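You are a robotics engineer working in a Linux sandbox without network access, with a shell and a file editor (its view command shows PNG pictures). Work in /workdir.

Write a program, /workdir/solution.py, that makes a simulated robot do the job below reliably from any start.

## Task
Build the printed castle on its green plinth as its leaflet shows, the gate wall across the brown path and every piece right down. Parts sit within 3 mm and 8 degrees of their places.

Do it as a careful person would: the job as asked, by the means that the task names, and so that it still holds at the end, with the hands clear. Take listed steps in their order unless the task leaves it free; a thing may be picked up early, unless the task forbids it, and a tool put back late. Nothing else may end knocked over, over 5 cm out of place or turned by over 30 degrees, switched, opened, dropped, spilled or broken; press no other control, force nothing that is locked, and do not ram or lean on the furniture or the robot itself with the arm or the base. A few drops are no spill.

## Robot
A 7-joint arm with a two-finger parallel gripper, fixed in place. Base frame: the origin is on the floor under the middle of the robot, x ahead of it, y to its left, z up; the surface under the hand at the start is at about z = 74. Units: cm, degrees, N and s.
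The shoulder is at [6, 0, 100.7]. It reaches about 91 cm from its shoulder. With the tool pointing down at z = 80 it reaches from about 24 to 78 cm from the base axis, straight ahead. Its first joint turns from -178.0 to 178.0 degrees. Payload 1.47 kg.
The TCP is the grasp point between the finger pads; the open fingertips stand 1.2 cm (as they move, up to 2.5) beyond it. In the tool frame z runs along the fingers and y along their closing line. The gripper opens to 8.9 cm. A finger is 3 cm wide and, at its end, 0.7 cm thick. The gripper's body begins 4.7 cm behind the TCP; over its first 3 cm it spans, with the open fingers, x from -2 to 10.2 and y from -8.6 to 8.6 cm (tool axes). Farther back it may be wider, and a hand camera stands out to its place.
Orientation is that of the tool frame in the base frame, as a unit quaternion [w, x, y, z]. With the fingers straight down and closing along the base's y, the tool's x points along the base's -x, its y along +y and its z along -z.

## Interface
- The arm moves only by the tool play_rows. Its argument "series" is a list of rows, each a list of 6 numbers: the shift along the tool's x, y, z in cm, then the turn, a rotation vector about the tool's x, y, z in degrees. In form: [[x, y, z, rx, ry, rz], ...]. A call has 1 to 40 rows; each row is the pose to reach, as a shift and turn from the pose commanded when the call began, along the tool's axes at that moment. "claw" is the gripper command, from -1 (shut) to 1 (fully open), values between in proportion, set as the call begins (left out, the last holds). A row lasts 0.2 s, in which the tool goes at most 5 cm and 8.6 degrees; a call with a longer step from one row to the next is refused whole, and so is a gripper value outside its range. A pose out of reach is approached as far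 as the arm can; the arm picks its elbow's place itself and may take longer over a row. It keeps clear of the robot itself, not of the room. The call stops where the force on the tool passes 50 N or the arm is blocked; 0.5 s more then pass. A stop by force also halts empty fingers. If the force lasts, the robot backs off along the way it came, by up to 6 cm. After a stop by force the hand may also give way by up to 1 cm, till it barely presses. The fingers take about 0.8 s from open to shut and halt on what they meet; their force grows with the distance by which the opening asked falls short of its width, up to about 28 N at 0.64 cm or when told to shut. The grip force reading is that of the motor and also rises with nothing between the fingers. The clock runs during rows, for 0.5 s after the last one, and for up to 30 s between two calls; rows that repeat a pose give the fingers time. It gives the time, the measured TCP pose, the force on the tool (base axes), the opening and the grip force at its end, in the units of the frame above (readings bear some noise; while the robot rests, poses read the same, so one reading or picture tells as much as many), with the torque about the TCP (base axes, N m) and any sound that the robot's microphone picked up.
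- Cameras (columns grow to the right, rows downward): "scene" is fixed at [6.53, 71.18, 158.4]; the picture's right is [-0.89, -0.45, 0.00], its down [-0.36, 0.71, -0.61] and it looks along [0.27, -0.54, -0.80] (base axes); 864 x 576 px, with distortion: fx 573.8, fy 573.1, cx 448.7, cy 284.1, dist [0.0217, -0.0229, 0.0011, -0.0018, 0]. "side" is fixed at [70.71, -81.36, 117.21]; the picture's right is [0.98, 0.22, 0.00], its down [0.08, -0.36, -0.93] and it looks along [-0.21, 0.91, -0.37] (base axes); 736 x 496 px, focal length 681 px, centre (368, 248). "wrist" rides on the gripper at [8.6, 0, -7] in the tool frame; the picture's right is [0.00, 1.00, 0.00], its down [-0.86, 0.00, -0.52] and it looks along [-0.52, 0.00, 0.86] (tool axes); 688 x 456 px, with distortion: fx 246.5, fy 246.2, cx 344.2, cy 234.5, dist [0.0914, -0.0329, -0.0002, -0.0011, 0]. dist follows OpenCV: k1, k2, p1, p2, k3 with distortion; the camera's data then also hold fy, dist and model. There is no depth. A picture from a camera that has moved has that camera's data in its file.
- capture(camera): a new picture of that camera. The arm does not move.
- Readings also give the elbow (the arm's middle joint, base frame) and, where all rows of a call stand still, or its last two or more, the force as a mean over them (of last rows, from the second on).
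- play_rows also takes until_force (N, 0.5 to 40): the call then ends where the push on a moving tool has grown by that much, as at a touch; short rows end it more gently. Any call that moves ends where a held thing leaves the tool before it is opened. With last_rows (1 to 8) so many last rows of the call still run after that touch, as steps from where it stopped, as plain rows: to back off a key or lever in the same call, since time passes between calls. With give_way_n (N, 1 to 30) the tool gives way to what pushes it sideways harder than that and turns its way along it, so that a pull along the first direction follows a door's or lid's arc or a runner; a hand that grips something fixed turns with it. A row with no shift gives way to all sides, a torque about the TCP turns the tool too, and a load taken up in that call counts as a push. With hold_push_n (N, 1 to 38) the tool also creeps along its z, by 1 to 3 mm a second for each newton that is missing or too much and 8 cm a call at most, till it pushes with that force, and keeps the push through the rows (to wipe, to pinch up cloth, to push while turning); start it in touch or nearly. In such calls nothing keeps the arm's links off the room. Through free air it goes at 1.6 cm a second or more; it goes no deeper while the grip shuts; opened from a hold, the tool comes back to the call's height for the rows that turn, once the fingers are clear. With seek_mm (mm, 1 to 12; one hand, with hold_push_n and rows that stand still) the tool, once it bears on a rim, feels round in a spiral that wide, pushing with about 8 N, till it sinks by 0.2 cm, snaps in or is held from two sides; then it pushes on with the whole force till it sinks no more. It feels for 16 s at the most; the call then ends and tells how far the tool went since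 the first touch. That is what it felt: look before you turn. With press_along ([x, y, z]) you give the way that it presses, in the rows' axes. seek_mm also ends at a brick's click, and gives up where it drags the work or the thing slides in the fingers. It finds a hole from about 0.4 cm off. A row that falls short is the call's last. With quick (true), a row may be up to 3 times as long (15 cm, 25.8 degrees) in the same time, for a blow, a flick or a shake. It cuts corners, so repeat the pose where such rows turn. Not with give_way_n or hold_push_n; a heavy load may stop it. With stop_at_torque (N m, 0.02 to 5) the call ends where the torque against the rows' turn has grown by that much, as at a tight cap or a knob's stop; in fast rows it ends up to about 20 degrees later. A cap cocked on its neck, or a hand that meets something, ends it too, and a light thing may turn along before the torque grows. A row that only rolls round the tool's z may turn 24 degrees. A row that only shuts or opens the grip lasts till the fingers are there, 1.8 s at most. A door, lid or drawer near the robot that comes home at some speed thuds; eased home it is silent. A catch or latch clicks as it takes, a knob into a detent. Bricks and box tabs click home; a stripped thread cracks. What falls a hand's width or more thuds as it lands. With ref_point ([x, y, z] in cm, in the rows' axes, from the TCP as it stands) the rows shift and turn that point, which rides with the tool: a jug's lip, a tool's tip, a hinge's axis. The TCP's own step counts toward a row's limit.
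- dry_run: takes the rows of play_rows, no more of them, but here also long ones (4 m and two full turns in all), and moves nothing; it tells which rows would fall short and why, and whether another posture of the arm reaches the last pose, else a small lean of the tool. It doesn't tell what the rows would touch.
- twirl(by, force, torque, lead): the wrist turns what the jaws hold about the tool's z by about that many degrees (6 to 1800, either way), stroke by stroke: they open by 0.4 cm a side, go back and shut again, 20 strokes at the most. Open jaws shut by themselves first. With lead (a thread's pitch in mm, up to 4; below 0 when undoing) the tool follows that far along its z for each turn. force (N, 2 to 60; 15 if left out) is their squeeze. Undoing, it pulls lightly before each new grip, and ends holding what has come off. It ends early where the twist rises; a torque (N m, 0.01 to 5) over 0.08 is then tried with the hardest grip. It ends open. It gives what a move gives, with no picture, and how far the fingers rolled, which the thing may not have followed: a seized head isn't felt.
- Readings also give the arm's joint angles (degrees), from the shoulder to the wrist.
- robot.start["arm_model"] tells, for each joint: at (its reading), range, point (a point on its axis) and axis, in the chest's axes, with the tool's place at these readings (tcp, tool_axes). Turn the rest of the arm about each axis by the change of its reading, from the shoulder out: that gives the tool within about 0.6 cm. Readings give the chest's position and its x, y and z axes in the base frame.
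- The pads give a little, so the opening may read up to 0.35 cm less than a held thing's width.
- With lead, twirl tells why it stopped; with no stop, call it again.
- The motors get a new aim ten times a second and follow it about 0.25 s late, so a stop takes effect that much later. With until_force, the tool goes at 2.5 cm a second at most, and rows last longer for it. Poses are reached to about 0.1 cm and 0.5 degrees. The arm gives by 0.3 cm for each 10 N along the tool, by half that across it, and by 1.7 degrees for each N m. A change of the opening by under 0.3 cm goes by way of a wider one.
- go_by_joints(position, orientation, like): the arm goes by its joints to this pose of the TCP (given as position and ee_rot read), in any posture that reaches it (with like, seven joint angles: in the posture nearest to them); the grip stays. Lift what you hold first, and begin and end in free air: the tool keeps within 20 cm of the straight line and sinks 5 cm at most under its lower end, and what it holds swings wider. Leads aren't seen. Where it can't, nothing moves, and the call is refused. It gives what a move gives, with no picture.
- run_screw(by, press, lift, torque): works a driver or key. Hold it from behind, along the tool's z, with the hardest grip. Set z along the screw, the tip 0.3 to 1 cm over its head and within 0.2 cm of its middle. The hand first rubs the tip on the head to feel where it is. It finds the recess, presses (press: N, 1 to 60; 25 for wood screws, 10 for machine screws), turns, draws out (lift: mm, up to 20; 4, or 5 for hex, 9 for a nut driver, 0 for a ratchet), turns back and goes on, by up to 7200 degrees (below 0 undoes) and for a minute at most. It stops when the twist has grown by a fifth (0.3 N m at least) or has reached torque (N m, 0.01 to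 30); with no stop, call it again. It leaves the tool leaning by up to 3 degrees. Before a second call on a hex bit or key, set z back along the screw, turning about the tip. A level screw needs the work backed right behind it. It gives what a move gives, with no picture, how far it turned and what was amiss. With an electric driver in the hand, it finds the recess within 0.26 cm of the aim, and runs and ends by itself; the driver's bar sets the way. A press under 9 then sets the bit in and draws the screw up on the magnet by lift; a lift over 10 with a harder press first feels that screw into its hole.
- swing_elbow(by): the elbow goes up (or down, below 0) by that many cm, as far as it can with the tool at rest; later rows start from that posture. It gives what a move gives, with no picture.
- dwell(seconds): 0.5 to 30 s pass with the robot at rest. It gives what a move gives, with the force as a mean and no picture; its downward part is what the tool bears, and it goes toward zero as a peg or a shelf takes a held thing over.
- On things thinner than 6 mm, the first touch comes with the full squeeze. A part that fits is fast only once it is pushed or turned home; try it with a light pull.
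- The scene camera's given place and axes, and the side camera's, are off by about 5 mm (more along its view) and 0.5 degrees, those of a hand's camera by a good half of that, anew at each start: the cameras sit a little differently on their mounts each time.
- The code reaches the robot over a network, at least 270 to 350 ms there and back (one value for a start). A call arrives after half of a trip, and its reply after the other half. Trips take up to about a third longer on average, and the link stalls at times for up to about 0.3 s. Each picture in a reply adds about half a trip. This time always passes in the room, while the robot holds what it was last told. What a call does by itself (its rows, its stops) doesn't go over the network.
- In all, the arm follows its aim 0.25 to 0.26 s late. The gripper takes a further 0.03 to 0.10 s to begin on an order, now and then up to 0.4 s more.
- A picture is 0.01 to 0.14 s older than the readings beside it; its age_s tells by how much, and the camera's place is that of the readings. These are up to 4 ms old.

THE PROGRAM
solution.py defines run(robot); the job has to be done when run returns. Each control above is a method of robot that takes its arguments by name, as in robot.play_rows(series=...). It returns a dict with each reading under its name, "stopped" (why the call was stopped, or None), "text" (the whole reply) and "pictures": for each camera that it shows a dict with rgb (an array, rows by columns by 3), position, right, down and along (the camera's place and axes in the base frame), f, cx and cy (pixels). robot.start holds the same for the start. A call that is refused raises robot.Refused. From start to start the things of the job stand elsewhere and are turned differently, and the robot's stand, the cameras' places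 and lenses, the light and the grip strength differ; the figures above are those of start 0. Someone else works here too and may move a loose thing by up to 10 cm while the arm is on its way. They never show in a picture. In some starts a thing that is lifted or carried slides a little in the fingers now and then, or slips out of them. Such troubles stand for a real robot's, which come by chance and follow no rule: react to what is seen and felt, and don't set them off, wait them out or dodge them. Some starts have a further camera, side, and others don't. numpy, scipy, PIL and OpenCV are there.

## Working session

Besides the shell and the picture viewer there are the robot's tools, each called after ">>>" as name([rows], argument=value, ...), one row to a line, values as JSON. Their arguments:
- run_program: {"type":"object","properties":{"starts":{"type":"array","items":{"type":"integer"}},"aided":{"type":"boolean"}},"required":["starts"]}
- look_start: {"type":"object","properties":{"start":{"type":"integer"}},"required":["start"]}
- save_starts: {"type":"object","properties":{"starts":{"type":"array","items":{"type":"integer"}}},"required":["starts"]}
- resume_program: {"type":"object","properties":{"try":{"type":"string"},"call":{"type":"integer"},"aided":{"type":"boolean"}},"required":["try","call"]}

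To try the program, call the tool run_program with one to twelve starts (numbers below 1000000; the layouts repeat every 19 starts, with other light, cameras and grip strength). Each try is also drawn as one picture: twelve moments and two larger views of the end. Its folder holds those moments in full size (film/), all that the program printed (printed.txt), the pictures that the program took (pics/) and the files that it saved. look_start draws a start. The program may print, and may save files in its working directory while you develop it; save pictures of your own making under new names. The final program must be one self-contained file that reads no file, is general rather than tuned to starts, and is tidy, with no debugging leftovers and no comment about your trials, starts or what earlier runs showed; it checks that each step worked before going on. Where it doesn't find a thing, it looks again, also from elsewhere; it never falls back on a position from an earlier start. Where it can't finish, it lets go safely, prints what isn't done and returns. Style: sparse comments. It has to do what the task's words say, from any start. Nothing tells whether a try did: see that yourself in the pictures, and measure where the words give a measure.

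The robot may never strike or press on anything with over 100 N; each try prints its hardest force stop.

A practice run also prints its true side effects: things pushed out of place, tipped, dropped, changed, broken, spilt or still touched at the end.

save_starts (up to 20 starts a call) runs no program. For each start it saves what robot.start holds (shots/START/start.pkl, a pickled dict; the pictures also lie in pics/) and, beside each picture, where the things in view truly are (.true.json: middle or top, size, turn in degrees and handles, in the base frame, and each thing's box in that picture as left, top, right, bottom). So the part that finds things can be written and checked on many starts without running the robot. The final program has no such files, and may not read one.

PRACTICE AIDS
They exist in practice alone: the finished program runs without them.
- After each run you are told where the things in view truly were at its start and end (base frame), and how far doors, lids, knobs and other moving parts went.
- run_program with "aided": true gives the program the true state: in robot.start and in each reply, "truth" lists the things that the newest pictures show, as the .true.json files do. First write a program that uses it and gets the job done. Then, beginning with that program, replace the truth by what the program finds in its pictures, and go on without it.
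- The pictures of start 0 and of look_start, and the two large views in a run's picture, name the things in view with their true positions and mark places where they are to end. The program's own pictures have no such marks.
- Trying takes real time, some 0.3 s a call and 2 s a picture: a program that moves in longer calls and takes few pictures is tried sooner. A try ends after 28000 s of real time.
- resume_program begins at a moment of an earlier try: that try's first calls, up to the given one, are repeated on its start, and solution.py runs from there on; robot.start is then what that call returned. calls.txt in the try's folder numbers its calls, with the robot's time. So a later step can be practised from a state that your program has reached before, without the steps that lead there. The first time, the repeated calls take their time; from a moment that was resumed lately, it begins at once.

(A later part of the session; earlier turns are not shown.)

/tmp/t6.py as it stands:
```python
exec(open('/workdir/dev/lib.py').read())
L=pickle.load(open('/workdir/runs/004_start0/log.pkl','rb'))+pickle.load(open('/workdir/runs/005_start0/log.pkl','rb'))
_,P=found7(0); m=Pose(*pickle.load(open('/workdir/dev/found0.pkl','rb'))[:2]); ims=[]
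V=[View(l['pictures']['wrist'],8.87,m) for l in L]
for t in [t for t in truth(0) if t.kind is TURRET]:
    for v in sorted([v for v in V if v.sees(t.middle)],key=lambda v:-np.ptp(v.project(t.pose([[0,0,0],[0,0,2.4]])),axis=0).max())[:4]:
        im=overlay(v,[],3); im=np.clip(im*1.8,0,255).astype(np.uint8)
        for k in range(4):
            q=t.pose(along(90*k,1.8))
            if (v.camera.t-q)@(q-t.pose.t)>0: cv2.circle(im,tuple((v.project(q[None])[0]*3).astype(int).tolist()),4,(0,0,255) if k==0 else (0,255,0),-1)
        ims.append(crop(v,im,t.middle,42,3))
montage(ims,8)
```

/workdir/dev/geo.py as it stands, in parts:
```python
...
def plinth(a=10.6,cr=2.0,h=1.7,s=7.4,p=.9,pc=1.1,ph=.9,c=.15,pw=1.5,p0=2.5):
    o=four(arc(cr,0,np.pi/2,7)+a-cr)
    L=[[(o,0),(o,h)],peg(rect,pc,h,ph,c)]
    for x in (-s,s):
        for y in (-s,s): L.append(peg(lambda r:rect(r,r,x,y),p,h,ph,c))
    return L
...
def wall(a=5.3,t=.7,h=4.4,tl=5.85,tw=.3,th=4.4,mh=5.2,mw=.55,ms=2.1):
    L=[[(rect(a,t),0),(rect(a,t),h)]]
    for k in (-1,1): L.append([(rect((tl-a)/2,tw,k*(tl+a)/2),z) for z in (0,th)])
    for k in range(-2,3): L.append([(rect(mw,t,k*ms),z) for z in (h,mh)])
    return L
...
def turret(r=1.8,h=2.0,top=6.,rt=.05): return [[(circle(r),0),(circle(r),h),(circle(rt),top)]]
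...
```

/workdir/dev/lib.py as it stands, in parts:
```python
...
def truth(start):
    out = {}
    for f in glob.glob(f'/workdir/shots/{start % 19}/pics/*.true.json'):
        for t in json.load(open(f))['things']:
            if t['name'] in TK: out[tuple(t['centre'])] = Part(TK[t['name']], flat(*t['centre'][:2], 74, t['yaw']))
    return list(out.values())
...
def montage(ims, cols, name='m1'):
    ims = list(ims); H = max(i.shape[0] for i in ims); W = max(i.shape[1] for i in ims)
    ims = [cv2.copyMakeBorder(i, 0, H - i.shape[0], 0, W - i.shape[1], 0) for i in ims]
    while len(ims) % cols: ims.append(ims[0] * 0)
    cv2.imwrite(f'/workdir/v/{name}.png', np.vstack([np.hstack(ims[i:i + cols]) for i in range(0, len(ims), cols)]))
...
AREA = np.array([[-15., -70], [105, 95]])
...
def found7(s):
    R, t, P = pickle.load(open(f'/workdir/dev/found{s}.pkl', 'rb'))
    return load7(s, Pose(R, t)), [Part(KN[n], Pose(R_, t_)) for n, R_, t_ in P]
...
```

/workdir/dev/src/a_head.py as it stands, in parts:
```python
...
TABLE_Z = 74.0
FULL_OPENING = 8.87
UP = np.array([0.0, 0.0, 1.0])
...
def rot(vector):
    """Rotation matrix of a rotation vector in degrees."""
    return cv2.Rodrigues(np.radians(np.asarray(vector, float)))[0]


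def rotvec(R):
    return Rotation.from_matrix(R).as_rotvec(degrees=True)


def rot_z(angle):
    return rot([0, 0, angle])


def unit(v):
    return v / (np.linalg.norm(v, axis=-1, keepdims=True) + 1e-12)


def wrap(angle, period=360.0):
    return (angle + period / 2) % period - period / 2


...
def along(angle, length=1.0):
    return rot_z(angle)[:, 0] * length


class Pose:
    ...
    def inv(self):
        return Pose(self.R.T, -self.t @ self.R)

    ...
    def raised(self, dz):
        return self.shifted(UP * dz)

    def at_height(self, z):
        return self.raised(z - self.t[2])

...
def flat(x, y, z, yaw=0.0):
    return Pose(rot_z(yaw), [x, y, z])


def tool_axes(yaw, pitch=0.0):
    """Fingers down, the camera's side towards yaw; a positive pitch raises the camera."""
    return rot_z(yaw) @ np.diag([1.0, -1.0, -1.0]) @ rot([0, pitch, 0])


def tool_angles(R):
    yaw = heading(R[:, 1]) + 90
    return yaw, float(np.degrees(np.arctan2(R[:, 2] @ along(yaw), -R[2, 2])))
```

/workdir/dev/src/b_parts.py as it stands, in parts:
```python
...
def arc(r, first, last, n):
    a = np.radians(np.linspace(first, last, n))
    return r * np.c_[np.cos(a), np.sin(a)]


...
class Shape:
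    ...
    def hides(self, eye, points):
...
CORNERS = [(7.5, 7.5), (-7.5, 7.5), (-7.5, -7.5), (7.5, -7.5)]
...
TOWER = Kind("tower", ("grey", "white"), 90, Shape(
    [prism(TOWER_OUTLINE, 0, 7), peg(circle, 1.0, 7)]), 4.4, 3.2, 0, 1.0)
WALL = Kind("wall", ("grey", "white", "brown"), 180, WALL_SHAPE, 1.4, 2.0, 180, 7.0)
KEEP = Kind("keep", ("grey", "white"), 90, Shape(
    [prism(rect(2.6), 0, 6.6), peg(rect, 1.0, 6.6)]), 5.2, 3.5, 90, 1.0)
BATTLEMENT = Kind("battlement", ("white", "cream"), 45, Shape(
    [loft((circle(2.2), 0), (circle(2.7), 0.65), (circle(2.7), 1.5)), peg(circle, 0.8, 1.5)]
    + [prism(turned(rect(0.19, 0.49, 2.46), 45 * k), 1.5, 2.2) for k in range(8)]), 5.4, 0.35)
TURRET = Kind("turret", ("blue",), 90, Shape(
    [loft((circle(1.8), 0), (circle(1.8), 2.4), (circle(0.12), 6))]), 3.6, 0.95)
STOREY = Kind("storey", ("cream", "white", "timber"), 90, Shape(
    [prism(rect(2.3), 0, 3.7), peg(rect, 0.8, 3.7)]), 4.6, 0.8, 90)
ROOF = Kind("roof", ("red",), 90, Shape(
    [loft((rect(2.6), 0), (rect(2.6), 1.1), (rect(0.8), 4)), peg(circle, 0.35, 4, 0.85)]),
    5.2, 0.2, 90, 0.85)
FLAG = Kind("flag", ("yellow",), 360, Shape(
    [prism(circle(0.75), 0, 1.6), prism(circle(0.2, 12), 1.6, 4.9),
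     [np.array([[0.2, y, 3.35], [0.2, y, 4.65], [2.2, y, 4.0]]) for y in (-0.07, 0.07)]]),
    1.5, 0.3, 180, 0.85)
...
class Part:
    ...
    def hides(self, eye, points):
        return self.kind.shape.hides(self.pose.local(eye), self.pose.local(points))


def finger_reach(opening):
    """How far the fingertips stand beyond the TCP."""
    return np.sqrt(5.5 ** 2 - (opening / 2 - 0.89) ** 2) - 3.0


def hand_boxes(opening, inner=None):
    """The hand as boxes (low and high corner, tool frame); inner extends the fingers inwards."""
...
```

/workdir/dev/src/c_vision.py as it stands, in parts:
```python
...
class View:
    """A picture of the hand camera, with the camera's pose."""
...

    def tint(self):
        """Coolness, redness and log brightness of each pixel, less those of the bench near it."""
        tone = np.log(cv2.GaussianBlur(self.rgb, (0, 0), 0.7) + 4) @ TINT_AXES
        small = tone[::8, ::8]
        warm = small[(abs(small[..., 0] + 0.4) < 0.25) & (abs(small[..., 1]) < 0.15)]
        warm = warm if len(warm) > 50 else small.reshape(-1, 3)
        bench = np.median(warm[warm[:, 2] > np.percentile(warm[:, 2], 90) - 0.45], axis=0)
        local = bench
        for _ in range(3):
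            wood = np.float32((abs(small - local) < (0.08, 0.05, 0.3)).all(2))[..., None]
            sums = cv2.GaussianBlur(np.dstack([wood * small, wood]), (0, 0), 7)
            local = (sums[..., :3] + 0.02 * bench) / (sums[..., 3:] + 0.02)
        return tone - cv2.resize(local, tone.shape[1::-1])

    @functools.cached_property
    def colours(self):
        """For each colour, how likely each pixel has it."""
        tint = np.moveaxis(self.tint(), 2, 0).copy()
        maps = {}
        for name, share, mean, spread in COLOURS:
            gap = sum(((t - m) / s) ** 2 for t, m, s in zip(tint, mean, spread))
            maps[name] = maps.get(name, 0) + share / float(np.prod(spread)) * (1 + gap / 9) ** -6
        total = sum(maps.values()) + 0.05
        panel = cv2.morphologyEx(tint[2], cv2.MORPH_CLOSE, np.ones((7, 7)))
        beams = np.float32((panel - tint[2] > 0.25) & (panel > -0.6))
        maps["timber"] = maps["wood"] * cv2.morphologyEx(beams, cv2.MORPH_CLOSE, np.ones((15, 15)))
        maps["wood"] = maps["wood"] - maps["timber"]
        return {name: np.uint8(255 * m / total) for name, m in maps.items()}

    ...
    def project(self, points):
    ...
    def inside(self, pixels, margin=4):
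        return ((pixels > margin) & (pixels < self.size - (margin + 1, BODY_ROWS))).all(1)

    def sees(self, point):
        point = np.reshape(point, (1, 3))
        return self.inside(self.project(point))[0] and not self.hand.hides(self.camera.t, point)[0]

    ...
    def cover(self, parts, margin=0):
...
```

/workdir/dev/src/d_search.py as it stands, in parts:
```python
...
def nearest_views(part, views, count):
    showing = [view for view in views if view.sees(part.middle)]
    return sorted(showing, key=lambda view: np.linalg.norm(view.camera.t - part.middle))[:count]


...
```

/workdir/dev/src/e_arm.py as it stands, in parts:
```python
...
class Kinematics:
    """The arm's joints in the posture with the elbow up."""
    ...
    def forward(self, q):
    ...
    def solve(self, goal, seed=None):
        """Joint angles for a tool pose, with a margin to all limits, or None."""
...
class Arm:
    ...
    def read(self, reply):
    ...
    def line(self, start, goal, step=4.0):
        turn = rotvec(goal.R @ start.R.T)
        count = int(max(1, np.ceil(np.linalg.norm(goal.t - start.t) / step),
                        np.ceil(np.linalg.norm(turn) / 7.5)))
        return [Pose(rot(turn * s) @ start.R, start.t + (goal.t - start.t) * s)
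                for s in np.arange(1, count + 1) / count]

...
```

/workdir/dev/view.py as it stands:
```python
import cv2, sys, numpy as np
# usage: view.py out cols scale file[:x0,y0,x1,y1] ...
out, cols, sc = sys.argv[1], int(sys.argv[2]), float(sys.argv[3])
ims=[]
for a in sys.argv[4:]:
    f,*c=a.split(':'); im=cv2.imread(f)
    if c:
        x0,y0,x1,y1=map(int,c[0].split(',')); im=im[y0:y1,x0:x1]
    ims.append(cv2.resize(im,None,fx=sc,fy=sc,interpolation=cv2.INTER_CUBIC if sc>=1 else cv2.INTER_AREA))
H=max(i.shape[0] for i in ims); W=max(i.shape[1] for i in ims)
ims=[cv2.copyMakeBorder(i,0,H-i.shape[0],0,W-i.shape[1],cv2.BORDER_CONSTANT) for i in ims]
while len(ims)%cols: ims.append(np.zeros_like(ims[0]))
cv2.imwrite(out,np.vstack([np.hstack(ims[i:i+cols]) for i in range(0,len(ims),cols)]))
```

View /workdir/v/m1.png

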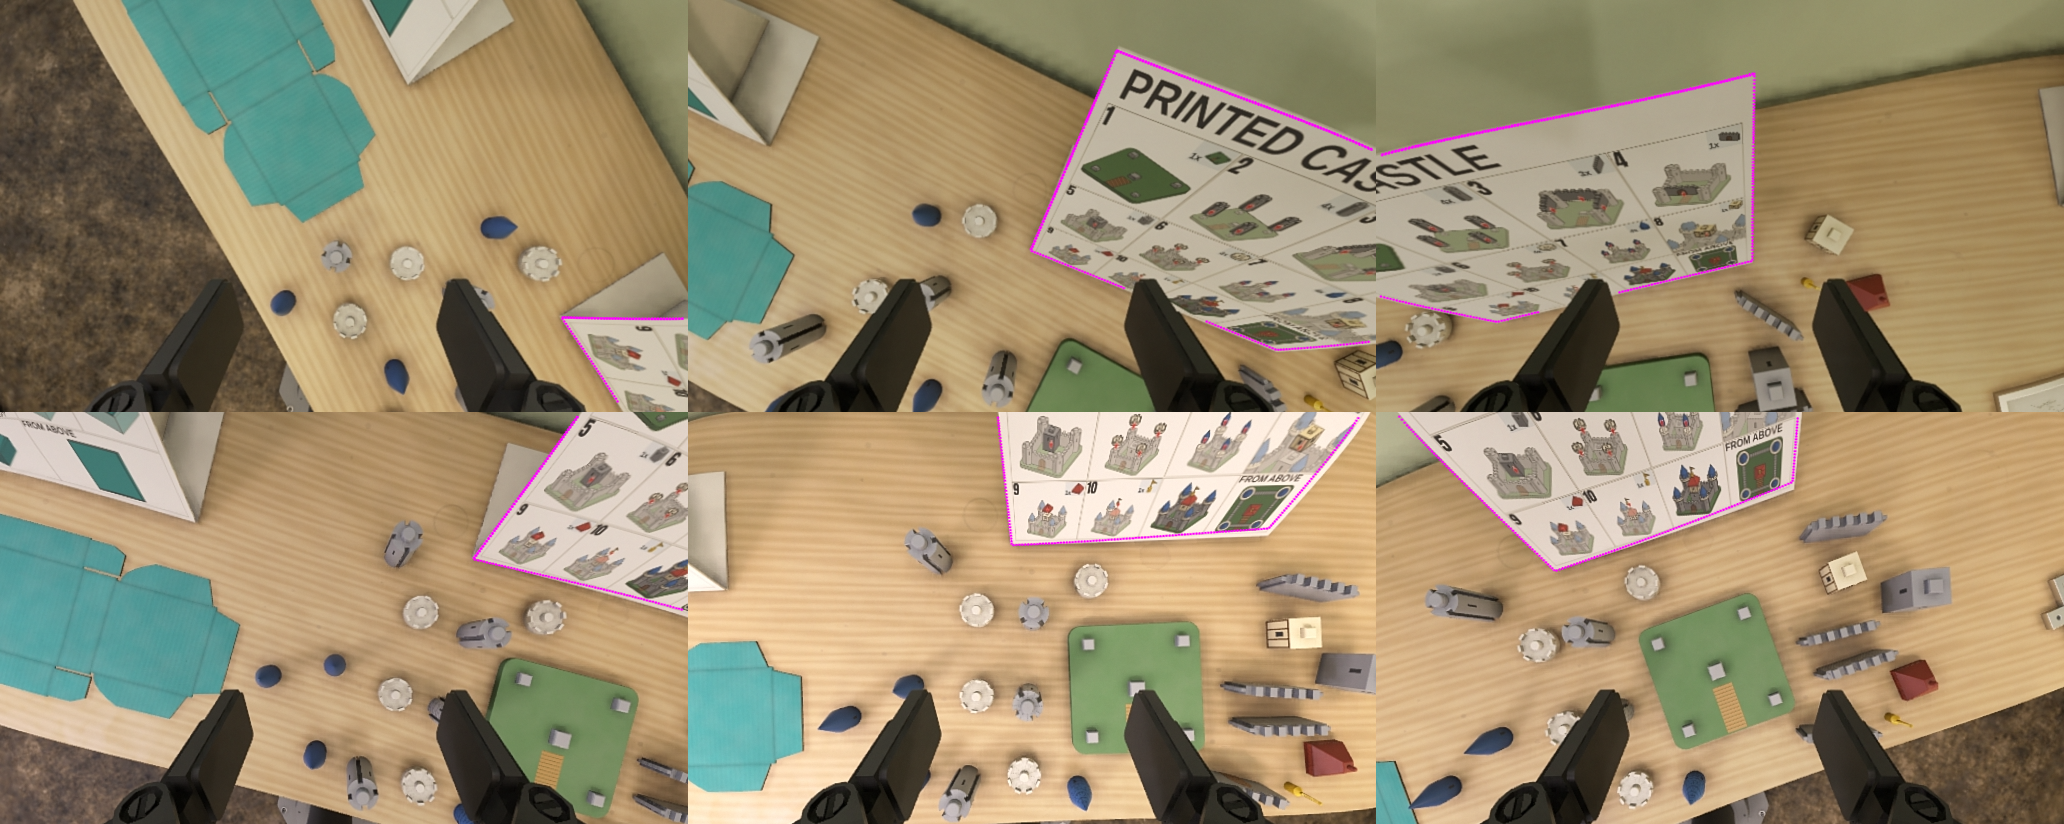

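```bash
cd /workdir && sed -i "s/for l in L\]/for l in L if 'wrist' in l['pictures']]/" /tmp/t6.py && python3 /tmp/t6.py
cat >> dev/src/d_search.py <<'EOF'
def tints_at(points, normal, part, views, others):
    """Mean tint of a patch on a part, for each view that shows the patch."""
    result = []
    for view in views:
        pixels = view.project(points)
        seen = view.inside(pixels) & (unit(view.camera.t - points) @ normal > 0.2)
        for other in [view.hand, *others]:
            if other is not part:
                seen &= ~other.hides(view.camera.t, points)
        if seen.mean() > 0.6:
            u, v = np.round(pixels[seen]).astype(int).T
            result.append(view.tint()[v, u].mean(0))
    return np.reshape(result, (-1, 3))


def path_side(plinth, views, others):
    """The quarter turn after which the path runs along the plinth's -y, or None."""
    patch = np.array([[x, -y, 1.6] for x in (-0.7, 0, 0.7) for y in range(4, 10)])
    redness = []
    for angle in (0, 90, 180, 270):
        tints = tints_at(plinth.pose(patch @ rot_z(angle).T), UP, plinth, views, others)
        redness.append(np.median(tints[:, 1]) if len(tints) else -1)
    return 90 * int(np.argmax(redness)) if max(redness) > -0.18 else None


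def door_warmth(wall, views, others):
    """How much warmer than grey the middle of a wall's face looks, or None if it isn't shown."""
    tints = []
    for side in (-1, 1):
        patch = np.array([[x, 0.7 * side, z] for x in (-0.6, 0, 0.6) for z in (0.8, 1.4, 2.0)])
        tints.extend(tints_at(wall.pose(patch), side * wall.pose.R[:, 1], wall, views, others))
    return float(np.median([red - cool for cool, red, _ in tints])) if tints else None


EOF
python3 - <<'EOF'
p='/workdir/dev/src/c_vision.py'
s=open(p).read()
s=s.replace("    def tint(self):","    @functools.cached_property\n    def tint(self):").replace("self.tint()","self.tint")
open(p,'w').write(s)
p='/workdir/dev/src/d_search.py'
s=open(p).read()
s=s.replace("view.tint()","view.tint")
open(p,'w').write(s)
EOF
cat > /tmp/t7.py <<'EOF'
exec(open('/workdir/dev/lib.py').read())
for s in range(10):
    V,P=found7(s); T=truth(s); a=path_side(P[0],V,P)
    print(s,'path %.1f'%wrap(P[0].pose.yaw+a-T[0].pose.yaw),[('G' if min(np.linalg.norm(w.pose.t-t.pose.t) for t in T)>2 else '')+'%.2f'%(door_warmth(w,V,P) or 9) for w in P if w.kind is WALL])
EOF
python3 /tmp/t7.py
```

```text
0 path 0.0 ['-0.15', '-0.24', '-0.29', 'G0.40']
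1 path 0.0 ['-0.15', '-0.24', '-0.34', 'G0.42']
2 path -0.0 ['-0.24', '-0.31', '-0.19', 'G0.45']
3 path 0.3 ['-0.29', '-0.06', '-0.10', 'G0.51']
4 path -0.0 ['-0.24', 'G0.46', '-0.22', '-0.26']
5 path 0.0 ['-0.27', '-0.27', '-0.27', 'G0.36']
6 path 0.0 ['-0.23', '-0.22', 'G0.45', '-0.19']
7 path -0.0 ['-0.09', '-0.12', '-0.00', 'G0.49']
8 path 0.1 ['-0.21', '-0.34', '-0.19', 'G0.48']
9 path -0.0 ['-0.30', '-0.34', '-0.27', 'G0.43']
```

View /workdir/v/m1.png

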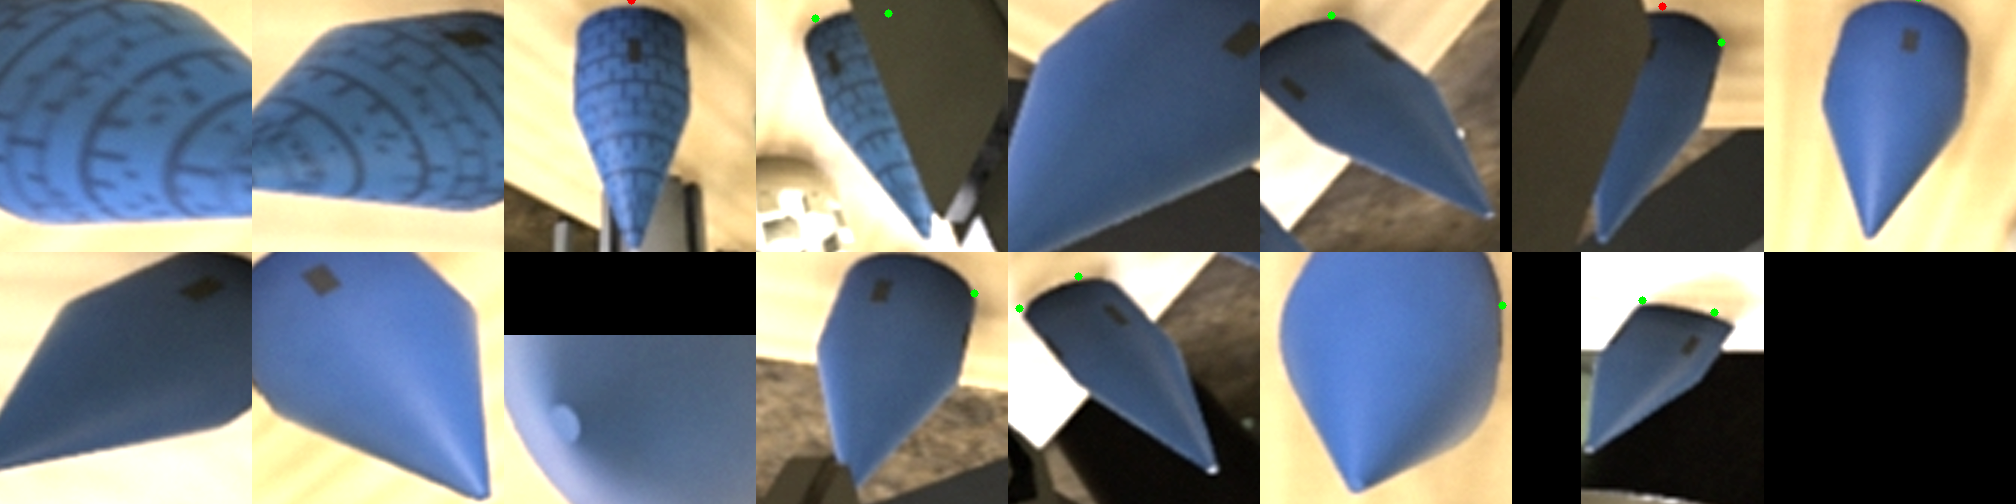

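```bash
cd /workdir && cat > /tmp/t6.py <<'EOF'
exec(open('/workdir/dev/lib.py').read())
ims=[]
for s in (0,1,2,5):
    V,P=found7(s)
    if s==0:
        L=pickle.load(open('/workdir/runs/004_start0/log.pkl','rb'))+pickle.load(open('/workdir/runs/005_start0/log.pkl','rb'))
        m=Pose(*pickle.load(open('/workdir/dev/found0.pkl','rb'))[:2])
        V+=[View(l['pictures']['wrist'],8.87,m) for l in L if 'wrist' in l['pictures']]
    for t in [t for t in truth(s) if t.kind is TURRET]:
        p=min(P,key=lambda p:np.linalg.norm(p.pose.t-t.pose.t)); pose=Pose(t.pose.R,p.pose.t)
        A,Z=np.meshgrid(np.radians(np.arange(-30,330.)),np.linspace(2.4,0,72)); N=np.stack([np.cos(A),np.sin(A),0*A],-1).reshape(-1,3)
        W=pose(N*1.8+UP*Z.reshape(-1,1)); acc=0; ws=1e-9
        for v in V:
            if not v.sees(t.middle): continue
            d=v.camera.t-W; c=(unit(d)*(N@pose.R.T)).sum(1).clip(0); uv=v.project(W); w=(c/np.linalg.norm(d,axis=1))**4*v.inside(uv)*~v.hand.hides(v.camera.t,W[:1])
            acc=acc+cv2.remap(v.rgb,np.float32(uv).reshape(72,360,2),None,1)*w.reshape(72,360,1)*1e6; ws=ws+w.reshape(72,360,1)*1e6
        im=np.clip(acc/ws*1.8,0,255).astype(np.uint8)[...,::-1].copy()
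        for a in (0,90,180,270): cv2.line(im,(30+a,0),(30+a,8),(0,0,255))
        ims.append(cv2.copyMakeBorder(im,2,2,4,4,0))
montage(ims,4)
EOF
python3 /tmp/t6.py; ls runs/005_start0/pics | head -0; python3 dev/view.py v/m2.png 2 4 runs/007_start0/pics/$(ls runs/007_start0/pics | grep wrist.png | sed -n 12p):230,100,470,260 runs/007_start8/pics/$(ls runs/007_start8/pics | grep wrist.png | sed -n 11p):400,100,640,260
```

```text
(no output)
```

View /workdir/v/m1.png

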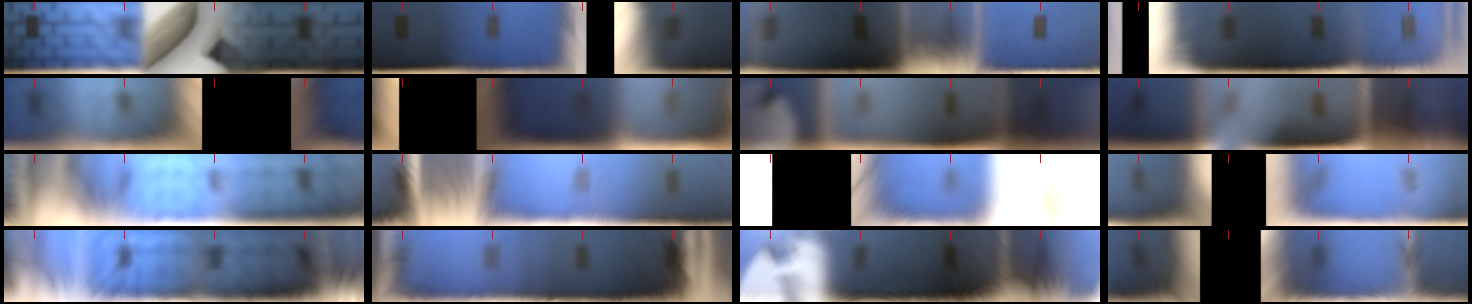

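```bash
cd /workdir && cat >> dev/src/d_search.py <<'EOF'
def face_windows(turret, views):
    """Turns a turret's pose so that its dark windows lie on its axes."""
    angles = np.arange(0, 360, 2)
    normals = arc(1, 0, 358, 180) @ turret.pose.R[:, :2].T
    darkness = np.zeros(45)
    for view in views:
        rings = [turret.pose(UP * z) + 1.8 * normals for z in (1.35, 1.55, 1.75)]
        blue = np.log(np.mean([cv2.remap(view.rgb[..., 2], np.float32(view.project(ring))[None], None,
                                         cv2.INTER_LINEAR)[0] for ring in rings], 0) + 4)
        blue = ndimage.uniform_filter1d(blue, 5, mode="wrap")
        dip = np.minimum(np.roll(blue, 7), np.roll(blue, -7)) - blue
        facing = (unit(view.camera.t - rings[1]) * normals).sum(1)
        seen = view.inside(view.project(rings[1])) & ~view.hand.hides(view.camera.t, rings[1])
        weight = seen * facing.clip(0) / np.linalg.norm(view.camera.t - turret.middle) ** 2
        darkness += (dip.clip(0) * weight).reshape(4, 45).sum(0)
    turret.pose = turret.pose * Pose(rot_z(wrap(angles[darkness.argmax()], 90)))


def ground(views, area, known):
    """Points of bare bench, and points on the low things of other jobs."""
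    cells = np.array(list(itertools.product(*(np.arange(a, b, 0.7) for a, b in area.T), [TABLE_Z + 0.3])))
    votes = np.zeros((3, len(cells)))
    for view in views:
        pixels = view.project(cells)
        index = np.nonzero(view.inside(pixels))[0]
        u, v = np.round(pixels[index]).astype(int).T
        free = ~view.cover([view.hand, *known], 4)[v, u]
        wood, bright = view.share(["wood", "timber"])[v, u], view.tint[v, u, 2] > -0.6
        votes[:, index] += free * np.array([np.ones(len(u)), wood * bright, (1 - wood) * bright])
    seen, bare, strewn = votes
    return cells[bare > 0.7 * np.maximum(seen, 1)], cells[strewn > 0.8 * np.maximum(seen, 2)] + UP * 1.5


EOF
cat > dev/src/f_plan.py <<'EOF'
# ---------------------------------------------------------------- planning

@dataclass(eq=False)
class Slot:
    """A place in the castle, in the plinth's frame; the path runs along -y."""
    kind: Kind
    pose: Pose
    gate: bool = False
    part: Part = None

    @property
    def name(self):
        return "gate wall" if self.gate else self.kind.name


def leaflet_steps():
    return ([Slot(TOWER, flat(x, y, 1.6)) for x, y in CORNERS]
            + [Slot(WALL, flat(*at)) for at in ((0, 7.5, 1.6), (-7.5, 0, 1.6, 90), (7.5, 0, 1.6, 90))]
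            + [Slot(WALL, flat(0, -7.5, 1.6), gate=True), Slot(KEEP, flat(0, 0, 1.6))]
            + [Slot(BATTLEMENT, flat(x, y, 8.6)) for x, y in CORNERS]
            + [Slot(TURRET, flat(x, y, 10.1)) for x, y in CORNERS]
            + [Slot(STOREY, flat(0, 0, 8.2)), Slot(ROOF, flat(0, 0, 11.9)), Slot(FLAG, flat(0, 0, 15.9))])


@dataclass
class Grasp:
    tool: Pose      # in the part's frame, as the hand comes down
    held: Pose      # the same once the fingers have shut and squared the part up
    opening: float
    cost: float


def grip_pose(kind, yaw, pitch, tips, shift=0.0):
    R = tool_axes(yaw, pitch)
    pad = np.array([shift, 0, tips - 1.2 * R[2, 2] + 1.5 * abs(R[2, 0])])
    return Pose(R, pad - (finger_reach(kind.width) - 1.2) * R[:, 2])


@functools.cache
def building_grasps(kind):
    """Grasps with which a part can go straight into the castle."""
    grasps = []
    for yaw, pitch, (gap, cost) in itertools.product(
            np.arange(0, 360, kind.grip_period or 15), (0, -10, 10, -20, 20), ((2.2, 0), (1.2, 0.4))):
        tool = grip_pose(kind, yaw, pitch, kind.tips)
        grasps.append(Grasp(tool, tool, kind.width + gap, cost + abs(pitch) / 8))
    return sorted(grasps, key=lambda grasp: grasp.cost)


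@functools.cache
def fetching_grasps(kind):
    """Grasps, also leaning and skewed ones, to bring an awkwardly placed part nearer."""
    grasps = []
    skews = (0, -15, 15, -30, 30) if kind.grip_period else (0,)
    rolls = (0, -15, 15, -30, 30) if kind is WALL else (0,)
    shifts = (0, -3, 3) if kind is WALL else (0,)
    for yaw, pitch, skew, roll, shift in itertools.product(
            np.arange(0, 360, kind.grip_period or 15), range(-40, 60, 10), skews, rolls, shifts):
        tips = kind.tips + abs(roll) / 30
        held = grip_pose(kind, yaw, pitch, tips, shift)
        pivot = Pose(None, [shift, -np.sign(roll) * kind.width / 2, 0])
        tool = pivot * Pose(rot_z(skew) @ rot([roll, 0, 0])) * pivot.inv() * held
        opening = min(kind.width + 1.8 + abs(skew) / 14 + abs(roll) / 6, FULL_OPENING)
        cost = abs(pitch) / 25 + abs(skew) / 12 + abs(roll) / 10 + abs(shift) / 3
        grasps.append(Grasp(tool, held, opening, cost))
    return sorted(grasps, key=lambda grasp: grasp.cost)


def box_gap(tool, boxes, points):
    """The least distance of points from boxes that ride with the tool."""
    local = tool.local(points)
    local = local[((local > boxes[:, 0].min(0) - 3) & (local < boxes[:, 1].max(0) + 3)).all(1), None]
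    if not len(local):
        return 3.0
    outside = np.maximum(boxes[:, 0] - local, local - boxes[:, 1]).clip(0)
    return min(3.0, float(np.sqrt((outside ** 2).sum(2).min())))


def lowest(tool, boxes):
    up = tool.R[2]
    return tool.t[2] + np.minimum(boxes[:, 0] * up, boxes[:, 1] * up).sum(1).min()


def skins(parts):
    return np.vstack([part.skin for part in parts] + [np.zeros((0, 3))])


def crowding(gap, least):
    return np.inf if gap < least else 3 * max(0.0, 1.2 - gap) + 0.1 * (3 - gap)


class Planner:
    """Chooses grasps and ways that the arm reaches and that touch nothing."""

    def __init__(self, kin):
        self.kin = kin
        self.tall = np.zeros((0, 3))
        self.clutter = np.zeros((0, 3))

    def reaches(self, tool, seed=None):
        if np.linalg.norm(tool.t - 24 * tool.R[:, 2] - self.kin.shoulder) > 78:
            return None
        q = self.kin.solve(tool, seed)
        if q is not None and len(self.tall):
            joints = self.kin.forward(q)[1]
            forearm = np.linspace(joints[3], joints[5], 8)
            if np.linalg.norm(forearm[:, None] - self.tall, axis=2).min() < 8:
                return None
        return q

    def strain(self, tool, top):
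        """What it costs the arm to work at a pose and to rise from it to the height top."""
        q = self.reaches(tool)
        if q is None or self.reaches(tool.at_height(max(top, tool.t[2] + 3)), q) is None:
            return np.inf
        return (q[6] / 170) ** 4 + abs(q[6]) / 400 + max(0, 45 - q[3]) / 8 + max(0, q[3] - 150) / 8

    def pick_cost(self, part, grasp, points):
        tool = part.pose * grasp.tool
        boxes = hand_boxes(grasp.opening, part.kind.width)
        if lowest(tool, boxes) < TABLE_Z + 0.12 or lowest(tool, boxes[4:5]) < TABLE_Z + 0.8:
            return np.inf
        cost = crowding(box_gap(tool, boxes, points), 0.3)
        if cost == np.inf or box_gap(tool, hand_boxes(grasp.opening), part.skin) < 0.3:
            return np.inf
        cost += 2 * max(0, 0.8 - box_gap(tool, boxes, self.clutter))
        return cost + self.strain(tool, TABLE_Z + 14)

    def best_seat(self, kind, seat, held, points, top, turns=None):
        """The cheapest of the equal poses of a part on its seat, as (cost, pose)."""
        boxes = hand_boxes(kind.width + 1.2, kind.width)
        options = []
        for angle in np.arange(0, 360, turns or kind.period):
            pose = seat * Pose(rot_z(angle))
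            cost = crowding(box_gap(pose * held, boxes, points), 0.1)
            options.append((cost + (self.strain(pose * held, top) if cost < np.inf else 0), pose))
        return min(options, key=lambda option: option[0])

    def best_grasp(self, part, grasps, obstacles, placing=None):
        """The cheapest grasp as (cost, grasp); placing gives the cost of setting the part down."""
        points = skins(p for p in obstacles if p is not part)
        points = points[np.linalg.norm(points - part.middle, axis=1) < 36]
        rated = []
        for grasp in grasps:
            if sum(cost < grasp.cost + 0.5 for cost, _ in rated) > 7:
                break
            cost = grasp.cost + self.pick_cost(part, grasp, points)
            if cost < np.inf:
                rated.append((cost, grasp))
        best = (np.inf, None)
        tried = 0
        for cost, grasp in sorted(rated, key=lambda item: item[0]):
            if cost > best[0] or (tried > 7 and best[1]):
                break
            cost += placing(grasp) if placing else 0
            best, tried = min(best, (cost, grasp), key=lambda item: item[0]), tried + 1
        return best

    def polar(self, tool):
        yaw, pitch = tool_angles(tool.R)
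        azimuth = self.kin.azimuth(tool.t)
        radius = np.linalg.norm((tool.t - self.kin.shoulder)[:2])
        return np.r_[azimuth, radius, tool.t[2], wrap(yaw - azimuth), pitch,
                     rotvec(tool_axes(yaw, pitch).T @ tool.R)]

    def from_polar(self, azimuth, radius, z, yaw, pitch, *rest):
        return Pose(tool_axes(azimuth + yaw, pitch) @ rot(rest or (0, 0, 0)),
                    self.kin.shoulder * [1, 1, 0] + along(azimuth, radius) + UP * z)

    def route(self, start, goal, boxes, floor):
        """Poses from start to goal, round the robot, with everything above the height floor."""
        a, b = self.polar(start), self.polar(goal)
        length = np.linalg.norm([np.radians(b[0] - a[0]) * max(a[1], b[1]), *(b - a)[1:3]])
        turn = np.linalg.norm([b[0] + b[3] - a[0] - a[3], *(b - a)[4:]])
        for pull, rise in ((0, 0), (0.3, 0), (0.6, 0), (1, 0), (1, 8), (1, 16)):
            count = int(max(length / 4, turn / 7.5, 9 * bool(pull))) + 1
            poses, q = [], None
            for share in np.arange(1, count + 1) / count:
                point, bow = a + (b - a) * share, min(1, 3 * share, 3 - 3 * share)
                point[[1, 4]] += pull * bow * ((46, 0) - point[[1, 4]])
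                pose = self.from_polar(*point)
                pose = pose.raised(max(0, floor - lowest(pose, boxes)) * (share < 1) + rise * bow)
                q = self.reaches(pose, q)
                if q is None or box_gap(pose, boxes, self.tall) < (1.5 if bow == 1 else 0.3):
                    break
                poses.append(pose)
            else:
                return poses
        return None


EOF
cat > /tmp/t8.py <<'EOF'
exec(open('/workdir/dev/lib.py').read())
for s in map(int,sys.argv[1:]):
    V,P=found7(s); T=truth(s); pl,lf,loose=P[0],P[1],P[2:]
    pl.pose=pl.pose*Pose(rot_z(path_side(pl,V,P)))
    walls=sorted([w for w in loose if w.kind is WALL],key=lambda w:door_warmth(w,V,P)); 
    pn=Planner(Kinematics(pickle.load(open(f'/workdir/shots/{s}/start.pkl','rb')))); pn.tall=lf.skin
    t=time.time(); bare,pn.clutter=ground(V,AREA,P)
    terr=[]
    for p in loose:
        if p.kind is TURRET:
            face_windows(p,nearest_views(p,V,8)); terr.append(round(wrap(p.pose.yaw-min(T,key=lambda q:np.linalg.norm(q.pose.t-p.pose.t)).pose.yaw,90)))
    built=[]; o=[]
    for slot in leaflet_steps():
        seat=pl.pose*slot.pose; k=slot.kind
        c=[p for p in loose if p.kind is k and (k is not WALL or (p is walls[-1])==slot.gate)]
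        res=[]
        for p in c:
            obs=[pl,lf]+built+[q for q in loose if q is not p]; pts=skins(obs); pts=pts[np.linalg.norm(pts-seat.t,axis=1)<30]
            res.append((*pn.best_grasp(p,building_grasps(k),obs,lambda g:pn.best_seat(k,seat,g.held,pts,seat.t[2]+16)[0]),p))
        cost,g,p=min(res,key=lambda r:r[0]); tag=''
        if g is None:
            res=[(*pn.best_grasp(p,fetching_grasps(k),[pl,lf]+built+loose),p) for p in c]; cost,g,p=min(res,key=lambda r:r[0]); tag='F'
        if g is None: o.append(k.name[:4]+' NONE r%.0f'%pn.polar(p.pose)[1])
        elif tag or tool_angles(g.held.R)[1]**2>1 or cost>4.5:
            d=g.tool*g.held.inv(); o.append('%s%s c%.1f p%.0f r%.0f%s'%(tag,k.name[:4],cost,tool_angles(g.held.R)[1],pn.polar(p.pose)[1],' d%s'%rotvec(d.R).round() if np.abs(rotvec(d.R)).max()>1 else ''))
        loose.remove(p); built.append(Part(k,seat))
    print(s,'%.0fs'%(time.time()-t),terr,len(pn.clutter),' | '.join(o))
EOF
sed -i 's/3.6, 0.95)/3.6, 1.05)/' dev/src/b_parts.py
(OMP_NUM_THREADS=1 python3 /tmp/t8.py 0 1 2 3 4 > /tmp/o1 & OMP_NUM_THREADS=1 python3 /tmp/t8.py 5 6 7 8 9 > /tmp/o2; wait); cat /tmp/o1 /tmp/o2
```

```text
0 6s [-1, 1, 0, 0] 4484 keep c1.4 p10 r76 | turr c4.1 p-10 r35 | stor c4.2 p20 r76 | Froof c1.4 p30 r79
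1 11s [0, 3, 0, 2] 3484 Ftowe c1.2 p30 r82 | batt c2.9 p10 r75 | batt c2.9 p10 r72 | turr c5.2 p20 r78 | Fturr c1.2 p30 r82 | Fstor c1.4 p30 r81
2 7s [1, 2, 0, 1] 4335 wall c1.6 p10 r73 | Fkeep c1.8 p40 r80 | batt c3.8 p-10 r29 | turr c4.4 p-10 r55 | turr c8.0 p20 r77 | Fstor c2.7 p50 r83 | Froof c1.7 p40 r83
3 10s [0, 0, 0, 1] 4818 Ftowe c2.0 p-40 r17 | Fwall c4.0 p0 r37 d[ 0.  0. 30.] | Fwall c0.5 p-10 r35 | Fbatt c0.5 p-10 r33 | turr c6.9 p-20 r24
4 9s [0, 0, 2, -2] 3642 towe c2.7 p20 r80 | Fwall c7.6 p0 r85 d[-29.   8. -29.] | keep c2.8 p20 r78 | batt c3.3 p10 r75 | turr c4.2 p10 r41 | stor c4.1 p20 r78
5 6s [0, 0, 2, -1] 3094 wall c6.1 p-20 r47 | wall c4.7 p0 r34 | Fbatt c3.3 p30 r80 | Froof c1.9 p40 r80
6 10s [0, 1, -1, -1] 2602 towe c3.1 p20 r78 | batt c4.3 p10 r65 | turr c5.5 p20 r80 | Fstor c1.4 p30 r78
7 8s [1, 1, -1, 2] 2609 Ftowe c1.2 p30 r82 | wall c3.2 p20 r76 | Fkeep c1.6 p40 r85 | batt c4.3 p20 r79 | turr c4.4 p10 r41 | stor c2.7 p10 r72
8 7s [1, 1, 1, 1] 2124 towe c5.4 p20 r77 | Fkeep c6.8 p50 r85 d[ -0.   0. -30.]
9 8s [1, 0, 0, 0] 2499 Fkeep c2.3 p50 r84 | turr c4.0 p-10 r48 | turr c5.2 p20 r77 | turr c6.3 p-20 r37
```

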